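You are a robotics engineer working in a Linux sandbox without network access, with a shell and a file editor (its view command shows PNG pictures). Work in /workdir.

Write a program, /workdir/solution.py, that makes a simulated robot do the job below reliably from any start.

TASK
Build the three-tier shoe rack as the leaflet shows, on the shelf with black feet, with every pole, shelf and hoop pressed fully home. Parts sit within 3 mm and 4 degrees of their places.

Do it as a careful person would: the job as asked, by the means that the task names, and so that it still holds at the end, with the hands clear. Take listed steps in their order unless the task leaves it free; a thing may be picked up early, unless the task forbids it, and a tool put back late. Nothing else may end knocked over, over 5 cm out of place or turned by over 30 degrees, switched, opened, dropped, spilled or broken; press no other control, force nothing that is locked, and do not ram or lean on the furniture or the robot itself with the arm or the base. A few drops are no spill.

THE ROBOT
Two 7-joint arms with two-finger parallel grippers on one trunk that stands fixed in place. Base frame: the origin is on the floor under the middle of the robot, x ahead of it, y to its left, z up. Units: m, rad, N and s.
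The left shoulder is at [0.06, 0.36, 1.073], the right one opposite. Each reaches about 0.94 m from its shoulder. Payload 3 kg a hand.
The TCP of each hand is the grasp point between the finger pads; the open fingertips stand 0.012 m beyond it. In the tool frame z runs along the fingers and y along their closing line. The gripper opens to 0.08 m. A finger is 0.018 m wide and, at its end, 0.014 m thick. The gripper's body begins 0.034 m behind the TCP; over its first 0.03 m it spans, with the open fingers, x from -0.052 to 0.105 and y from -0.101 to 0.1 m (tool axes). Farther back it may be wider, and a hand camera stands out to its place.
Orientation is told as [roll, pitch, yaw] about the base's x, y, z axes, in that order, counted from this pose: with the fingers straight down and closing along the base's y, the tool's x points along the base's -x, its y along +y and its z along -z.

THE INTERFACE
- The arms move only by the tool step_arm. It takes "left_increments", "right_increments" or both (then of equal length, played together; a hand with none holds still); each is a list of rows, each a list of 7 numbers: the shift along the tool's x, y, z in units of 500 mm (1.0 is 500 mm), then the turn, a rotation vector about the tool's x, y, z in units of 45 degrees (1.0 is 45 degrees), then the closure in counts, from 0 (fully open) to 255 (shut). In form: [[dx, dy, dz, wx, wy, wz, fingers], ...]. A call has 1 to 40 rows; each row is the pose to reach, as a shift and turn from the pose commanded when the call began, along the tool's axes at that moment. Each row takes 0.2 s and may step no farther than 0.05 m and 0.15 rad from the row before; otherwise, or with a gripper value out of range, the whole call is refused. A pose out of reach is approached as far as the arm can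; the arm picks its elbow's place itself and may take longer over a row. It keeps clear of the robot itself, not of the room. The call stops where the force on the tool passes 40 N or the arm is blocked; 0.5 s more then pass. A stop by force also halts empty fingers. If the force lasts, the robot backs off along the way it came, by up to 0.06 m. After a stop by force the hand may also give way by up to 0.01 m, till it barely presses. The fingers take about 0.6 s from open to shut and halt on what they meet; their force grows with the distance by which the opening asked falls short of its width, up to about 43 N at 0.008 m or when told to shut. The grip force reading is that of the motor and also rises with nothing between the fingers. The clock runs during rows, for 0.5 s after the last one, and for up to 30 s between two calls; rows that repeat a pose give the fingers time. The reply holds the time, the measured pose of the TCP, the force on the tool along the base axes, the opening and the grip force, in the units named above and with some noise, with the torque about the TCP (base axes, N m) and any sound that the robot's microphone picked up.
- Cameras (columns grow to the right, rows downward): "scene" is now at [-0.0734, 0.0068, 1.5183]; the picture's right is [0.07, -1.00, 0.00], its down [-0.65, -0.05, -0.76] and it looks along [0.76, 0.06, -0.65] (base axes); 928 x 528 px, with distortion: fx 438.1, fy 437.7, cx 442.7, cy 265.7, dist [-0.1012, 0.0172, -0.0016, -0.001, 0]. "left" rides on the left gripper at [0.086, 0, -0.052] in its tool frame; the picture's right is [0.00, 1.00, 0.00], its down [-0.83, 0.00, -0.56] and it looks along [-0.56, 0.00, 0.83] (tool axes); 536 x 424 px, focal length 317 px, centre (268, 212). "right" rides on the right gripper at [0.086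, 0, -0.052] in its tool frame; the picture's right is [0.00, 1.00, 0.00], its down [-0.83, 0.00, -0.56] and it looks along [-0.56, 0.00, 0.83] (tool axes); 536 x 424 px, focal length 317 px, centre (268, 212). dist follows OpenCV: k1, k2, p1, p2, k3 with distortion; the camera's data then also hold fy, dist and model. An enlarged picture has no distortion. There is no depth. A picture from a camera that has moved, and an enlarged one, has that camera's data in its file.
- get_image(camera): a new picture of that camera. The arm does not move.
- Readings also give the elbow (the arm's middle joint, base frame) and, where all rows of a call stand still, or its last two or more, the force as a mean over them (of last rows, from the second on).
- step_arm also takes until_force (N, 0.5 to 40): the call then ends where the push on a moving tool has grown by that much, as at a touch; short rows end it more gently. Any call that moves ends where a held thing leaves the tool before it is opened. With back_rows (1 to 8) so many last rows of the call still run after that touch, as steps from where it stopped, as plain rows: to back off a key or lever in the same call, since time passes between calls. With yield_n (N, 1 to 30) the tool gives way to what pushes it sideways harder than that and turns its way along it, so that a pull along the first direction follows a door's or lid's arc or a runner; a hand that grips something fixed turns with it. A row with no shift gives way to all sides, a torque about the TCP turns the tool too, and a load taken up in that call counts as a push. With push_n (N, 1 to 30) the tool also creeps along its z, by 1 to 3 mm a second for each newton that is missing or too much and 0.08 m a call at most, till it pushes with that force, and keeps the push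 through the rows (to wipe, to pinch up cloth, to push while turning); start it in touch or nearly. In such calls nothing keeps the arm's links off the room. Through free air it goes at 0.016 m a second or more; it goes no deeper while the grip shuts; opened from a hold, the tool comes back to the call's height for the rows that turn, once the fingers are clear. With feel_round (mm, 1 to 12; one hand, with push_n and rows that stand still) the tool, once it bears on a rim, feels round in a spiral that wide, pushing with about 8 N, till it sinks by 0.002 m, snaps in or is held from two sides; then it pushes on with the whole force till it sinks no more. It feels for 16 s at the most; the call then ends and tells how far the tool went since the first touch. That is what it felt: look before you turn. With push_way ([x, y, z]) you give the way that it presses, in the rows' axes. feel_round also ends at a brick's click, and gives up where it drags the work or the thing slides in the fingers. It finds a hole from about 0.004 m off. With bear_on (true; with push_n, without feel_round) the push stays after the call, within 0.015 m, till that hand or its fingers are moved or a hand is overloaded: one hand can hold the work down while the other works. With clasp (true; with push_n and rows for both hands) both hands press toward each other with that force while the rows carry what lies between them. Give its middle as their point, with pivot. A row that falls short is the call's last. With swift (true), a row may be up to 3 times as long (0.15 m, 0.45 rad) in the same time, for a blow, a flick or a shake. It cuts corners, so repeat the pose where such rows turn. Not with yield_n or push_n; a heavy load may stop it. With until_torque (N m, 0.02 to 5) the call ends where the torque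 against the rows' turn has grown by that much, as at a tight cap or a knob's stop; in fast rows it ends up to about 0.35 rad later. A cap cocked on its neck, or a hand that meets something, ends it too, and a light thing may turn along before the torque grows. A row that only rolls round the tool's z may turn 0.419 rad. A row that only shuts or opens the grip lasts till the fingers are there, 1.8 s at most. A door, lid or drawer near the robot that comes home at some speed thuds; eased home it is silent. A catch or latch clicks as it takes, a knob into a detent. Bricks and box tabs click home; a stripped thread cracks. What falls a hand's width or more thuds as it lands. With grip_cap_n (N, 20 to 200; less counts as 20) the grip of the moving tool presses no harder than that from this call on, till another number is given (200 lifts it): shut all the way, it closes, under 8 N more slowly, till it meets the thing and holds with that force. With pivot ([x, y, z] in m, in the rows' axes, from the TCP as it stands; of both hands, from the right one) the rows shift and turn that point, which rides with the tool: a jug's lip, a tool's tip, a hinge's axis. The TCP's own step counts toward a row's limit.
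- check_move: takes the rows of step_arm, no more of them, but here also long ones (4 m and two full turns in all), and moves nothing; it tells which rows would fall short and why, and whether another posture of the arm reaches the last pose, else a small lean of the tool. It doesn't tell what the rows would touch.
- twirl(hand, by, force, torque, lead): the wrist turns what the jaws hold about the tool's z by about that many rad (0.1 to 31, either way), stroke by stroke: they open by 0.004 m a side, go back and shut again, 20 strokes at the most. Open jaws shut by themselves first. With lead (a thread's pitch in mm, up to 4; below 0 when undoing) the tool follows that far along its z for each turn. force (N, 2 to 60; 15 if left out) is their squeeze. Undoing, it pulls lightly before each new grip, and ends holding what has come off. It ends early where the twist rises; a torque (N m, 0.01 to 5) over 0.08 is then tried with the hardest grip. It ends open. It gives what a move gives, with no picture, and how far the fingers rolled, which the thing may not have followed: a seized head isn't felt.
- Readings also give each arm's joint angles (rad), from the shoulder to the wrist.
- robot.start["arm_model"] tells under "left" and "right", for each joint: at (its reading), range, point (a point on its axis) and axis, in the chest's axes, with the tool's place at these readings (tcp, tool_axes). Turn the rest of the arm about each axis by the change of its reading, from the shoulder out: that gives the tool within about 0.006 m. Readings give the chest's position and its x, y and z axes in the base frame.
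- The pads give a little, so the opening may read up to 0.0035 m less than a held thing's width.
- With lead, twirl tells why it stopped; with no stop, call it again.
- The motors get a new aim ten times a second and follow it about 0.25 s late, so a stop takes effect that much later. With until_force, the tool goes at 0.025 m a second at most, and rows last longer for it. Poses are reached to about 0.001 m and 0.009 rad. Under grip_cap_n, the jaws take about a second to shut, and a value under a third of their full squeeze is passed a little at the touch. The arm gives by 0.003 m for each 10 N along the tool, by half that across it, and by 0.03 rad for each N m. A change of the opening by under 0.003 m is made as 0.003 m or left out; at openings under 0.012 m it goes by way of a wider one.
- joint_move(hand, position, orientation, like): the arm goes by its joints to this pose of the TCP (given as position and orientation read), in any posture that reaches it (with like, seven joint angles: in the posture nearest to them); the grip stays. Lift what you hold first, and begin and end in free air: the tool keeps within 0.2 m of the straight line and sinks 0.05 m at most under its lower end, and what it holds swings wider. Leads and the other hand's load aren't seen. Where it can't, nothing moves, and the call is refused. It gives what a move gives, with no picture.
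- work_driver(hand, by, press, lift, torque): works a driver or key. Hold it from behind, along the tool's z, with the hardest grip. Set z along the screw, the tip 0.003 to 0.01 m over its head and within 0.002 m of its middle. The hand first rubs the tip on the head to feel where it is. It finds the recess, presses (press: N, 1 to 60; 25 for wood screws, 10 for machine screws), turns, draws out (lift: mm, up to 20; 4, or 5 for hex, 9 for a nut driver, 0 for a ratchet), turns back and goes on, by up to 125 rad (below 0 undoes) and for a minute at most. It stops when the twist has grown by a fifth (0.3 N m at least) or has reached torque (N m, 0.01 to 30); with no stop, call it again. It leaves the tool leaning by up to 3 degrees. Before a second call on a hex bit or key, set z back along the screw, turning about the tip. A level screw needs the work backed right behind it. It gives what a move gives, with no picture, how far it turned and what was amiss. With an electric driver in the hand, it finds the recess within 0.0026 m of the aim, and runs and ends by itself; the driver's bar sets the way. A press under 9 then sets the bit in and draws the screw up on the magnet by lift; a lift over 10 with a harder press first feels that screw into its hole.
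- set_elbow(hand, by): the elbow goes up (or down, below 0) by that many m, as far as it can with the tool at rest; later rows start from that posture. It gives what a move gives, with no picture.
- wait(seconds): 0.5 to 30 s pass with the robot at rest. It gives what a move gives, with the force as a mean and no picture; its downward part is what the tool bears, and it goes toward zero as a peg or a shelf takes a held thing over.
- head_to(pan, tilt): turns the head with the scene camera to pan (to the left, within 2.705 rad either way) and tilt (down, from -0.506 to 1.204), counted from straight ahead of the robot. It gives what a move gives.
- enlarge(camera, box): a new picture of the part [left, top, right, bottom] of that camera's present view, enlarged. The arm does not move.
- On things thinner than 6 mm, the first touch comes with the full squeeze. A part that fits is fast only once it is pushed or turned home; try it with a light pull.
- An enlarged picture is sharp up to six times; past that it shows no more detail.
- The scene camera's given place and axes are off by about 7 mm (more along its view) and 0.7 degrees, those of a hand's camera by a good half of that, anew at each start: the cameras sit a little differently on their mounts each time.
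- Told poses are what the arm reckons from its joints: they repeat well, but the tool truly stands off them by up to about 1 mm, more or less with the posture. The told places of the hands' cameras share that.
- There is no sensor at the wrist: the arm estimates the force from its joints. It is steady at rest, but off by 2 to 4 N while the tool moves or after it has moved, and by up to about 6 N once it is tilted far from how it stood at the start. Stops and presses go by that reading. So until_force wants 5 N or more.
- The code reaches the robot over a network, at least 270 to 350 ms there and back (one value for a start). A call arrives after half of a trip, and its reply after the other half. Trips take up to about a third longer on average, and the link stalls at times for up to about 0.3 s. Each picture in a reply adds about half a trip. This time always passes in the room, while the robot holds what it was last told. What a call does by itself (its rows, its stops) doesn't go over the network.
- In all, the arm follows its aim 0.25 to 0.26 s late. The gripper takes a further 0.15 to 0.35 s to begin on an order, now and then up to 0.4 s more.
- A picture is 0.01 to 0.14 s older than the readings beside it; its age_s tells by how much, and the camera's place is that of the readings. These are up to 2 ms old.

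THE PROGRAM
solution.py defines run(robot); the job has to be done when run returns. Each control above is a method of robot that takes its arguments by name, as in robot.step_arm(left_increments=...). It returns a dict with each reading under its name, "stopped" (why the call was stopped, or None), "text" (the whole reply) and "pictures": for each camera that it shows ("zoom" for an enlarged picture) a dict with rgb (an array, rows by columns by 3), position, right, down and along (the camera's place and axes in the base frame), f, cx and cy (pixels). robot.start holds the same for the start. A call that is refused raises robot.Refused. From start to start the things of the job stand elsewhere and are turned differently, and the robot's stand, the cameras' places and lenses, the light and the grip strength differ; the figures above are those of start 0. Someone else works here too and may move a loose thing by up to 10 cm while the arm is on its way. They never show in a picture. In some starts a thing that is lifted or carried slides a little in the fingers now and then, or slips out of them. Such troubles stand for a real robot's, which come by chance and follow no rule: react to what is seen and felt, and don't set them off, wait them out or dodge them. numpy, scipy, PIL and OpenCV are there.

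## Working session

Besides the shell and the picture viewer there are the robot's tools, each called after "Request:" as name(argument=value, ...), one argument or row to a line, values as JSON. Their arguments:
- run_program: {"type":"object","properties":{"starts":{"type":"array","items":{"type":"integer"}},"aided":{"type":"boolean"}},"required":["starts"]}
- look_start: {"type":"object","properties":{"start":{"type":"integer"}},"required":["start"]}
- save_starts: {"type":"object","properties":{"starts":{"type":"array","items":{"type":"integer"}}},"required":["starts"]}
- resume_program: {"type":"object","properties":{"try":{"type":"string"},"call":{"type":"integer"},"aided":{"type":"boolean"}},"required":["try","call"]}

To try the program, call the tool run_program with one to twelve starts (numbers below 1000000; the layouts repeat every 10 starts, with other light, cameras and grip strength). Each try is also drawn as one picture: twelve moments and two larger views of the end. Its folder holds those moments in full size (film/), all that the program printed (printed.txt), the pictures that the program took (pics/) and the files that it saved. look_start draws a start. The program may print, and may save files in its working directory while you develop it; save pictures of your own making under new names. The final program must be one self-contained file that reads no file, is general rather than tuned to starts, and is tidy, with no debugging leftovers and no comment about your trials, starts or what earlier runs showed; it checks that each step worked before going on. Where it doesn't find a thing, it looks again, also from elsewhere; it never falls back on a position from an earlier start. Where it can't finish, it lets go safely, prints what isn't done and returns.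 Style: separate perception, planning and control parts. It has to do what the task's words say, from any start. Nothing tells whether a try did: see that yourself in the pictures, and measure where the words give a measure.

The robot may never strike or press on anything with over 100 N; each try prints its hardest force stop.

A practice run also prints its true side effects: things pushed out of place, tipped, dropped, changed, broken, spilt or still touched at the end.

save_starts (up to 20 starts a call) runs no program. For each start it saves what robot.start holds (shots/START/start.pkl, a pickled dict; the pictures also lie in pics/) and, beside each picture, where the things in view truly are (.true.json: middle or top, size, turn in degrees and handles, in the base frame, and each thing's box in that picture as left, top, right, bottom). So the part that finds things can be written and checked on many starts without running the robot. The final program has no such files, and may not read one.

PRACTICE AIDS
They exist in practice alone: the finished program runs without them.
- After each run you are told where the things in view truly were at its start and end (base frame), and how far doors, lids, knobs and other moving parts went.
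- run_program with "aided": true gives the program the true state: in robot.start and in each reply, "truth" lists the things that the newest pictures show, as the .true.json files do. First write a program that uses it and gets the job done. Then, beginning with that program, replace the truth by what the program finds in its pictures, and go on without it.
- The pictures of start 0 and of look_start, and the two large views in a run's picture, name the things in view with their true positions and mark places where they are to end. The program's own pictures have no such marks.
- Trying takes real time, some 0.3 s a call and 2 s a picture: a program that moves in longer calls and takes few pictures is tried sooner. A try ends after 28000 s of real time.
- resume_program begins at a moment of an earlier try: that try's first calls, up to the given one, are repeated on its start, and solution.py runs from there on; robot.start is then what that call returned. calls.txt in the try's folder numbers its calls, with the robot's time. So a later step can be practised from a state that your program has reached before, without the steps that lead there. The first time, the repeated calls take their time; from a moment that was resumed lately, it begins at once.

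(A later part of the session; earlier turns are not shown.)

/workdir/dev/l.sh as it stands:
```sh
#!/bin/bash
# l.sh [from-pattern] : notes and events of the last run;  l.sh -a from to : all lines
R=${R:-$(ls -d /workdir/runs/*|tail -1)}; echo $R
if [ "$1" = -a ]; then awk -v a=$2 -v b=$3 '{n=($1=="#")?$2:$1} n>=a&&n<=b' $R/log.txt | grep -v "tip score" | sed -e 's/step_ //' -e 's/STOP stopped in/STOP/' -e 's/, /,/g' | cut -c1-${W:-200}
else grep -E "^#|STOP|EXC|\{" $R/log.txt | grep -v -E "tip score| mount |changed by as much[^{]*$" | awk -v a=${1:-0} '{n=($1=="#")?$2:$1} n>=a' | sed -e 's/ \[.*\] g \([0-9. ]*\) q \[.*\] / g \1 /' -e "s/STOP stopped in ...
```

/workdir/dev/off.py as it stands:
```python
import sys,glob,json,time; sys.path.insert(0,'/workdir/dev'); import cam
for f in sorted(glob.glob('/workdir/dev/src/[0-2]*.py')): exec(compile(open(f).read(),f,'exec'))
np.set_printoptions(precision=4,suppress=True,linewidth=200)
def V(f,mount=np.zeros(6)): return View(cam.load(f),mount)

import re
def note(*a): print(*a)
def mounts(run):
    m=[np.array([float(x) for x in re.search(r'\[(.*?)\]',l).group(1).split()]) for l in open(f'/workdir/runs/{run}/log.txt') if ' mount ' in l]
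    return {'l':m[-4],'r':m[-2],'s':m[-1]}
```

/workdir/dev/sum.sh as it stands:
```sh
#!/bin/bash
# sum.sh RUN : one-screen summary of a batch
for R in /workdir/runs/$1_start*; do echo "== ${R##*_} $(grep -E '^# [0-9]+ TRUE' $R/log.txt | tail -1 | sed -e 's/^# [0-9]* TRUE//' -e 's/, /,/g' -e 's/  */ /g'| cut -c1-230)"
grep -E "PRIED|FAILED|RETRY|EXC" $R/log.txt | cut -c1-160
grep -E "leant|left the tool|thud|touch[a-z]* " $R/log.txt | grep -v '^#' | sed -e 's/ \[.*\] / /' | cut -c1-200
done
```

```bash
cd /workdir; R=runs/050_start110 W=130 dev/l.sh -a 62 90; grep "tip score" runs/050_start110/log.txt | sed -n 2,4p;  ls runs/050_start110/pics | grep zoom.png | sed -n 14,24p | tr '\n' ' '
```

```text
runs/050_start110
62 l 102.3 [0.7156,0.2707,0.9106] [0.0,0.002,0.0] F [0.2,-0.7,-0.2] M [0.05,0.04,0.01] g 0.0356 0.1 q [0.13,0.52,0.0,1.76,0.0,0.86
63 l 103.7 [0.7156,0.2707,0.9107] [0.0,0.002,0.0] F [0.2,-0.8,-0.3] M [0.06,0.04,-0.01] g 0.0226 44.0 q [0.13,0.52,0.0,1.76,0.0,0.
64 l 105.2 [0.7156,0.2708,0.9457] [0.0,0.002,0.0] F [0.5,-0.7,-1.8] M [0.17,0.01,0.05] g 0.0216 44.2 q [0.13,0.47,0.0,1.74,0.0,0.9
65 l 106.4 [0.7155,0.2707,0.9842] [0.0,0.002,0.0] F [-0.8,-0.8,-0.1] M [0.14,-0.05,0.02] g 0.0216 44.2 q [0.13,0.42,0.0,1.71,0.0,1
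66 l 107.7 [0.7198,0.2165,0.9837] [0.005,0.005,-0.108] F [0.9,0.8,0.2] M [0.06,0.19,0.04] g 0.0216 43.6 q [0.18,0.47,0.04,1.64,-0.
# 68 drop 0.0240 0.6841 0.2083
# 68 SLID pole 0.0240 [ 0.0166 -0.0053  0.9998]
69 l 110.2 [0.7199,0.2162,1.0081] [-0.004,-0.014,-0.108] F [-0.2,-0.7,-0.4] M [0.11,0.05,0.03] g 0.0216 44.1 q [0.18,0.44,0.04,1.6
# 71 drop -0.0045 0.8465 0.3885
# 71 SLID pole -0.0045 [-0.0302  0.0072  0.9995]
72 l 112.4 [0.7202,0.2157,1.005] [0.004,0.016,-0.108] F [-0.2,-0.7,0.1] M [0.16,0.15,0.01] g 0.0216 44.2 q [0.18,0.46,0.04,1.6,-0.
# 74 drop 0.0005 0.8501 0.1894
# 74 look (0.7167 0.0106 [-0.0002 -0.0001  0.    ])
75 l 115.3 [0.7194,0.2159,0.9815] [0.004,0.017,-0.108] F [0.6,0.2,0.4] M [0.14,0.04,0.0] g 0.0216 44.5 q [0.18,0.48,0.04,1.63,-0.0
76 l 117.0 [0.7201,0.2152,0.9746] [0.004,0.016,-0.108] F [-0.4,-0.1,0.4] M [0.13,0.02,-0.15] g 0.0216 43.9 q [0.18,0.49,0.04,1.64,
77 l 120.8 [0.7202,0.215,0.9629] [0.004,0.016,-0.108] F [0.9,0.5,-0.2] M [0.11,0.08,0.04] g 0.0216 44.3 q [0.18,0.5,0.04,1.65,-0.0
# 77 enter 0.0058 [ 0.0008 -0.0004 -0.0058] [ 0.0024 -0.0013  0.1822]
78 l 121.8 [0.717,0.2161,0.9627] [0.0,0.014,-0.108] F [1.5,-0.4,0.0] M [-0.03,0.08,0.12] g 0.0216 44.7 q [0.18,0.49,0.04,1.66,-0.0
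79 l 123.4 [0.7174,0.2161,0.9627] [0.003,0.023,-0.108] F [0.0,-1.7,8.6] M [0.01,0.15,-0.01] g 0.0216 43.9 q [0.18,0.5,0.04,1.65,-0
80 l 124.8 [0.7175,0.2164,0.9593] [0.002,0.011,-0.108] F [0.1,-1.7,8.7] M [0.1,0.26,-0.02] g 0.0216 44.2 q [0.18,0.49,0.04,1.67,-0
81 l 126.3 [0.7176,0.2162,0.9583] [0.003,0.007,-0.108] F [0.3,-1.2,15.4] M [0.15,0.31,0.03] g 0.0216 44.2 q [0.18,0.49,0.04,1.67,-
82 l 127.7 [0.718,0.2157,0.9572] [0.005,0.009,-0.108] F [0.9,-1.2,21.9] M [0.18,0.15,0.07] g 0.0216 43.8 q [0.18,0.5,0.04,1.66,-0.
83 l 129.0 [0.7177,0.216,0.9557] [-0.005,0.007,-0.107] F [0.1,-0.5,25.6] M [0.13,-0.03,0.04] g 0.0216 44.1 q [0.18,0.5,0.04,1.67,-
84 l 130.2 [0.7167,0.2156,0.9525] [-0.002,0.014,-0.107] F [0.5,-1.2,25.7] M [0.02,0.07,0.09] g 0.0216 44.6 q [0.18,0.5,0.04,1.67,-
85 l 131.2 [0.7169,0.216,0.9525] [-0.002,0.016,-0.107] F [-0.7,-1.4,26.6] M [0.03,0.1,0.07] g 0.0216 43.8 q [0.18,0.5,0.04,1.67,-0
86 l 132.8 [0.7169,0.2161,0.9524] [0.0,0.021,-0.107] F [0.0,-1.3,1.1] M [-0.17,0.15,0.1] g 0.0216 44.4 q [0.18,0.51,0.04,1.66,-0.0
# 86 press True [-0.0009 -0.0002  0.1717]
87 l 134.5 [0.7169,0.216,0.9524] [0.002,0.021,-0.107] F [-0.1,-0.7,0.5] M [0.05,0.11,0.05] g 0.0356 0.1 q [0.18,0.51,0.04,1.66,-0.
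88 l 135.8 [0.7176,0.2162,0.9919] [0.0,0.021,-0.107] F [0.7,-0.3,-0.1] M [0.02,0.15,-0.04] g 0.0356 0.1 q [0.18,0.46,0.04,1.63,-0.
# 89 top [-0.0008 -0.0002  0.    ]
90 l 137.5 [0.7172,0.2164,1.011] [0.002,0.021,-0.107] F [0.3,0.2,0.4] M [0.17,0.07,0.0] g 0.0356 0.2 q [0.18,0.44,0.04,1.6,-0.02,1
# 67 tip score 0.8934 [-0.0024 -0.      0.    ]
# 70 tip score 1.0812 [ 0.0056 -0.0003  0.0001]
# 73 tip score 1.0761 [-0.0019  0.0001  0.    ]
089_zoom.png 123_zoom.png 124_zoom.png 154_zoom.png 155_zoom.png 173_zoom.png 174_zoom.png 178_zoom.png 179_zoom.png 187_zoom.png 188_zoom.png 
```

```bash
cd /workdir; sed -i 's/PRIED|FAILED/PRIED|SLID|FAILED/' dev/sum.sh; grep -E "SLID|PRIED|slipped|left the tool" runs/0{37,40,45,46,50}_*/log.txt | sed -e 's/runs.//' -e 's/.log.txt//' -e 's/ \[.*\] g / g /' | cut -c1-150; for r in 102 113; do n=$(grep PRIED runs/050_start$r/log.txt | cut -d' ' -f2); R=runs/050_start$r W=130 dev/l.sh -a $((n-5)) $((n+1)); done; R=runs/045_start18 W=260 dev/l.sh | grep -B2 -A6 -i "left the"
```

```text
045_start14:# 529 SLID hoop 0.6098 0.5976
045_start14:# 534 SLID hoop 0.6402 0.7500
045_start14:# 611 SLID hoop 0.6098 0.6098
045_start17:# 442 PRIED 0.0032
045_start18:68 step_ l 105.7 g 0.0 35.7 q [0.14, 0.54, -0.01, 1.64, 0.01, 0.96, 0.13] STOP stopped in row 3 (left hand): the held thing left the tool;
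045_start18:# 68 RETRY near left pole a part slipped out of the left hand
045_start18:# 571 SLID hoop 0.5366 0.6768
045_start18:# 576 SLID hoop 0.6341 0.6646
045_start18:# 666 SLID hoop 0.6220 0.6159
045_start18:# 671 SLID hoop 0.6037 0.5976
045_start18:# 679 SLID hoop 0.5976 0.5854
045_start18:# 687 SLID hoop 0.6037 0.5549
046_start24:# 432 PRIED 0.0013
050_start102:# 442 PRIED 0.0045
050_start103:# 318 SLID down -0.0205
050_start105:# 632 SLID hoop 0.6280 0.8110
050_start110:# 68 SLID pole 0.0240 [ 0.0166 -0.0053  0.9998]
050_start110:# 71 SLID pole -0.0045 [-0.0302  0.0072  0.9995]
050_start113:# 427 PRIED 0.0043
runs/050_start102
# 437 unmoved (0.0001 0.0002)
438 r 684.2 [0.5838,-0.48,0.8005] [1.567,0.002,-1.616] F [1.9,5.8,0.8] M [-0.05,0.31,-0.66] g 0.0454 0.0 q [-0.55,0.66,0.17,2.49,2
439 r 685.9 [0.585,-0.4798,0.8033] [1.588,0.0,-1.616] F [4.1,6.0,5.3] M [0.09,-0.32,-0.69] g 0.0106 36.0 q [-0.55,0.67,0.17,2.49,2
# 439 shelf gap 0.0106 [ 0.0015 -0.0016  0.2173]
440 r 687.4 [0.5843,-0.4796,0.8123] [1.58,-0.002,-1.616] F [7.4,5.6,-0.8] M [0.07,-0.23,-0.64] g 0.0102 35.7 q [-0.56,0.63,0.18,2.
441 r 690.0 [0.5848,-0.4803,0.862] [1.679,0.001,-1.623] F [4.3,6.2,-2.5] M [0.18,0.81,-0.7] g 0.008 36.2 q [-0.57,0.53,0.2,2.57,2.
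442 r 691.8 [0.5692,-0.4664,0.912] [1.806,0.002,-1.489] F [5.4,5.3,-3.1] M [0.21,0.73,-0.64] g 0.0125 36.6 q [-0.59,0.43,0.16,2.65
# 442 PRIED 0.0045
443 r 694.1 [0.5544,-0.4682,0.9816] [2.072,0.005,-1.489] F [5.3,5.1,-2.1] M [0.44,0.91,-0.5] g 0.0125 36.3 q [-0.63,0.38,0.18,2.7,
runs/050_start113
# 423 tops [-0.001  -0.0013 -0.0013] ([ 0.1 -0. ] [-0.1  0. ] [0. 0.] [-0.1 -0.1]) (1.0000 0.9417 0.8917 1.0000)
424 r 665.7 [0.5684,-0.4127,1.2852] [1.981,-0.003,-1.246] F [2.5,0.4,-1.6] M [-0.23,1.05,0.25] g 0.008 36.2 q [-0.49,-0.51,0.2,2.6
425 r 668.2 [0.5776,-0.3636,1.2862] [1.983,0.002,-1.003] F [2.0,0.1,-2.1] M [-0.38,0.83,0.16] g 0.008 35.7 q [-0.45,-0.45,0.2,2.56
426 r 670.5 [0.5954,-0.321,1.2858] [1.988,-0.007,-0.766] F [2.6,1.1,-1.1] M [-0.43,0.69,0.18] g 0.008 36.4 q [-0.42,-0.32,0.2,2.47
427 r 672.7 [0.6245,-0.288,1.2855] [1.99,0.005,-0.52] F [0.6,0.5,-0.4] M [-0.82,0.89,0.19] g 0.0123 36.3 q [-0.4,-0.13,0.2,2.29,2.
# 427 PRIED 0.0043
428 r 675.0 [0.6669,-0.2633,1.2857] [2.052,-0.003,-0.278] F [0.6,0.6,-0.6] M [-0.96,0.6,0.26] g 0.0123 36.1 q [-0.37,0.13,0.22,2.0
# 58 top [-0.0006 -0.0002  0.    ]
# 58 plan left [0.7391 0.2684 0.9279] [0.676  0.2041 0.7786] tilt 0.0000 cam [-1.  0.  0.] room 0.0200
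68 step_ l 105.7 g 0.0 35.7 STOP stopped in row 3 (left hand): the held thing left the tool; the commanded pose is now the measured one 
# 68 RETRY near left pole a part slipped out of the left hand
# 79 find_deck 17 0.0006 1.5731 (0.764528740435237-0.03592657595991572j)
# 79 look_again [ 0.7645 -0.0359  0.7786] 1.5731 ((0.7396 0.2676 0.9279) (0.6860 -0.3411 0.9279) (0.7408 -0.3410 0.9279) (0.7956 -0.3409 0.9279) (0.6313 -0.3413 0.9279) (0.6295 0.2677 0.9279) (0.6841 0.2681 0.9279))
# 79 plan left [0.7396 0.2676 0.9279] [0.676  0.2044 0.7786] tilt 0.0000 cam [-1.  0.  0.] room 0.0200
# 92 drop 0.0005 0.8861 0.3684
# 92 look (0.8000 0.0105 [0.0008 0.0003 0.    ])
```

```bash
cd /workdir; cat dev/m2.py; cat dev/m3.py | head -60; grep SAVED runs/050_start103/log.txt;  R=runs/050_start105 W=200 dev/l.sh 620 | grep -E "look|SLID|hoop" | head; cat dev/hp.py
```

```text
def run(robot):
    shop = restore(robot, STATE); shop.link.robot = Spy(robot); _N[0] = 383
    r = shop.arms['right']; r.closure = 255
    print(robot.start['text'][:700])
    for k in range(12): shop.link.call('wait', seconds=0.5)
    for k in range(4): shop.link.call('wait', seconds=10)
    for k in range(3):
        for way in (-1, 1):
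            r.shift(np.array([0.0, 0.05, 0]) * way, 0.4 * way * UP, pace=0.02, spin=0.04)
    shop.link.picture('scene')
# the job, with troubles put into the program's own beliefs
def once(f, name, before=None, after=None):
    orig = getattr(f, name); done = []
    def g(*a, **k):
        first = not done; done.append(1)
        if first and before: before(f)
        r = orig(*a, **k)
        if first and after: after(f)
        return r
    setattr(f, name, g); return f
def slide(angle, down, yaw=0.0):
    def h(f):
        part = f.in_hand(); f.arm.shift(0.03 * UP); part = f.in_hand()
        f.arm.shift(ZERO, angle * f.arm.axes[:, 1] + yaw * UP); f.remember(part.moved(down * UP)); note('INJECT slide', angle, down)
    return h
def shift_rack(d):
    def h(f):
        f.shop.base = f.shop.base.moved(np.array(d)); f.shop.poles = {k: t + d for k, t in f.shop.poles.items()}; note('INJECT rack', d)
    return h
def shift_loose(f): f.shop.loose_poles = [t + [0.025, 0, 0] for t in f.shop.loose_poles]; note('INJECT loose')
def fail(f): note('INJECT fail'); raise Trouble('injected')
def shift_shelf(f): f.shelf = f.shelf.moved(np.array([-0.01, 0.03, 0])); note('INJECT shelf')
def run(robot):
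    shop = restore(Spy(robot), STATE) if 'STATE' in globals() else Workshop(Spy(robot))
    try:
      if shop.base is None:
        shop.get_ready(); save(shop, 'ready')
        once(PoleFitter(shop, 'left', True), 'carry', slide(0.12, 0.008)).fit()
        once(PoleFitter(shop, 'left', False), 'take', shift_rack([-0.04, 0, 0])).fit(); shop.park()
        once(PoleFitter(shop, 'right', True), 'take', shift_loose).fit()
        once(PoleFitter(shop, 'right', False), 'carry', slide(-0.2, 0.0)).fit(); shop.park(); save(shop, 'poles1')
      if shop.tiers == 1:
        once(once(ShelfFitter(shop, 'grid'), 'check_unmoved', shift_shelf), 'engage', None, fail).fit(); save(shop, 'shelf1')
      if shop.loose_poles:
        once(PoleFitter(shop, 'left', True), 'carry', slide(-0.07, 0.0)).fit()
        once(PoleFitter(shop, 'left', False), 'engage', fail).fit(); shop.park()
        once(PoleFitter(shop, 'right', True), 'take', shift_rack([-0.03, 0.02, 0])).fit()
        once(PoleFitter(shop, 'right', False), 'carry', slide(0.0, 0.004)).fit(); shop.park(); save(shop, 'poles2')
      if shop.tiers == 2:
        once(ShelfFitter(shop, 'wood-topped'), 'engage', fail).fit(); save(shop, 'shelf2')
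      if True:
        once(HoopFitter(shop, 'left'), 'engage', slide(0.2, 0.005)).fit(); save(shop, 'hoopleft')
        once(HoopFitter(shop, 'right'), 'engage', None, fail).fit(); save(shop, 'hoopright')
    except Exception as e:
        note('FAILED', traceback.format_exc()[-600:]); print('FAILED', _N[0], repr(e))
        for c in ('scene', 'left', 'right'): shop.link.picture(c)
# 29 SAVED ready real 51
# 149 SAVED poles1 real 239
# 277 SAVED shelf1 real 458
# 624 look 0.8841 ((1.6000 3.7000 69.5000) (1.6000 0.9000 70.3000)) [ -8.4  -4.  -17.2]
# 627 look 0.8110 ((-0.2000 0.9000 40.8000) (-0.2000 -1.0000 40.8000)) [  0.5   0.3 -12.1]
# 632 SLID hoop 0.6280 0.8110
# 632 look 0.8110 ((0.1000 0.8000 13.9000) (0.1000 1.9000 13.5000)) [5.7 2.  4.5]
# 635 look 0.8171 ((0.1000 -0.6000 13.9000) (0.1000 -1.1000 13.5000)) [-3.6  2.6 -4.8]
# 639 look 0.7937 ((0.3000 0.5000 -7.0000) (0.3000 -0.1000 -5.5000)) [ 3.4 -8.3 -5.2]
# 697 SAVED hoopright real 1470
import sys, glob, os, pickle, zlib, base64
from off import *
import off
def setup(run, side):
    st = pickle.loads(zlib.decompress(base64.b64decode(open(f'{run}/state_shelf2.txt').read())))
    base = Shelf(*st['shop']['base'][1:]); deck = Shelf(base.point(up=2 * (POLE_RISE + SKIRT)), base.axes)
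    log = open(run + '/log.txt').read()
    offs = re.findall(r'sockets \[\[(.*?)\]\n \[(.*?)\]\]', log)[side == 'right']
    end = [next(k for k, (a, c) in enumerate(CORNERS) if a == SIDES[side] and (c < 0) == far) for far in (False, True)]
    sockets = deck.sockets()[end] + np.array([[float(x) for x in o.split()] for o in offs])
    fs = sorted(glob.glob(run + '/pics/*.png'))
    pairs = [(a, b) for a, b in zip(fs, fs[1:]) if a.endswith(side + '.png') and b.endswith('zoom.png') and cam.load(a)['position'][2] > 1.15 and cam.load(b)['position'][2] > 1.45 and cam.load(b)['position'][0] > 0.3]
    return sockets, st['mounts'], pairs
def draw(v, hoop, floor, sockets):
    im = np.clip(v.rgb, 0, 255).astype(np.uint8).copy(); im = cv2.resize(im, None, fx=1.5, fy=1.5, interpolation=cv2.INTER_CUBIC)
    pts, nor = hoop.outline(v.position); pl, nor = hoop.middle + pts @ hoop.axes.T, nor @ hoop.axes.T
    e, found = copper_edges(v, pl, nor, 0.0015)
    for p, q, f in zip(pl, e, found):
        ok = f and length(p - q) < 0.001
        cv2.circle(im, tuple(np.round((v.project(p) + .5) * 1.5).astype(int).tolist()), 1, (0, 255, 0) if ok else (255, 0, 255) if f else (0, 0, 255), -1)
    for s in sockets:
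        for c in circle_points(np.linspace(0, 6.28, 16)): cv2.circle(im, tuple(np.round((v.project(s + 0.0105 * np.append(c, 0)) + .5) * 1.5).astype(int).tolist()), 1, (255, 255, 0), -1)
    return im
def replay(run, side, show=()):
    sockets, mounts, pairs = setup(run, side); other = 'left' if side == 'right' else 'right'; mounts = dict(mounts); held = None; ims = []; out = []
    along = unit(sockets[1] - sockets[0])
    for n, (a, b) in enumerate(pairs):
        vs = {side: V(a, mounts[side]), other: V(b, mounts[other])}; own = vs[side]
        guess = Hoop(sockets.mean(0) + 0.07 * UP, np.column_stack([along, np.cross(UP, along), UP])) if held is None else Hoop(own.told_position + own.told_axes @ held[0], own.told_axes @ held[1])
        if guess.middle[2] > sockets[0, 2] + 0.025:
            for c, v in vs.items():
                s = [p for p in ((fit_ring(v, k, 'socket', 0.016), k) for k in sockets) if p[0]]
                if s: anchor(v, *zip(*s)); mounts[c] = v.mount
        hoop, share = fit_hoop(guess, list(vs.values()), sockets[0, 2])
        held = (hoop.middle - own.told_position) @ own.told_axes, own.told_axes.T @ hoop.axes
        out.append((os.path.basename(a)[:3], share, (hoop.tips() - sockets) * 1e3, (hoop.tips() - own.told_position) @ own.told_axes * 1e3))
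        if n in show: ims.append(np.hstack([draw(v, hoop, sockets[0, 2], sockets) for v in vs.values()]))
    if ims: cv2.imwrite('/tmp/a.png', np.vstack(ims)[..., ::-1])
    return out
if __name__ == '__main__':
    for n, share, o, h in replay('/workdir/runs/' + sys.argv[1], sys.argv[2], [int(x) for x in sys.argv[3:]]): print(n, round(share, 2), o.round(1).ravel(), 'cam', h.round(1).ravel())
```

```bash
cd /workdir; ls; ls dev dev/src; wc -l dev/src/*; cat dev/build.sh; ls runs | tail -30
```

```text
dev
pics
runs
shots
solution.py
start0
dev:
ax.py
ax2.py
build.sh
cal.py
cal2.py
cal3.py
cam.py
debug.py
dump.py
e1.py
e2.py
e3.py
e4.py
e5.py
e6.py
e7.py
ed.py
final_050.py
hp.py
hp2.py
k1.py
k2.py
k3.py
k4.py
k5.py
k6.py
k7.py
k8.py
l.sh
lib.py
libq.py
lint.py
m1.py
m2.py
m3.py
m4.py
m5.py
mont.py
off.py
p.sh
prof.py
shear.py
src
src_040
src_045
src_046
sum.sh
t1.py
t10.py
t11.py
t12.py
t2.py
t3.py
t4.py
t5.py
t6.py
t7.py
t8.py
t9.py
tp.py
vis.py

dev/src:
00_head.py
10_perception.py
20_planning.py
30_control.py
40_job.py
50_poles.py
60_shelves.py
70_hoops.py
90_run.py
   82 dev/src/00_head.py
  610 dev/src/10_perception.py
  203 dev/src/20_planning.py
  218 dev/src/30_control.py
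  252 dev/src/40_job.py
  128 dev/src/50_poles.py
  192 dev/src/60_shelves.py
  151 dev/src/70_hoops.py
   29 dev/src/90_run.py
 1865 total
#!/bin/bash
# build.sh                      -> final solution.py (notes stripped)
# build.sh main.py [state.txt]  -> development build
cd /workdir
if [ -z "$1" ]; then cat dev/src/*.py | grep -v '^ *note(' > solution.py
else cat dev/src/*.py dev/debug.py > solution.py; [ -n "$2" ] && echo "STATE='$(cat $2)'" >> solution.py; cat $1 >> solution.py; fi
python -m py_compile solution.py && rm -rf __pycache__
045_start20
045_start21
045_start22
046_start13
046_start22
046_start23
046_start24
046_start25
046_start26
046_start27
046_start28
046_start29
046_start30
046_start31
046_start32
047_start32
048_start32
049_start32
050_start100
050_start101
050_start102
050_start103
050_start104
050_start105
050_start106
050_start107
050_start108
050_start109
050_start110
050_start113
```

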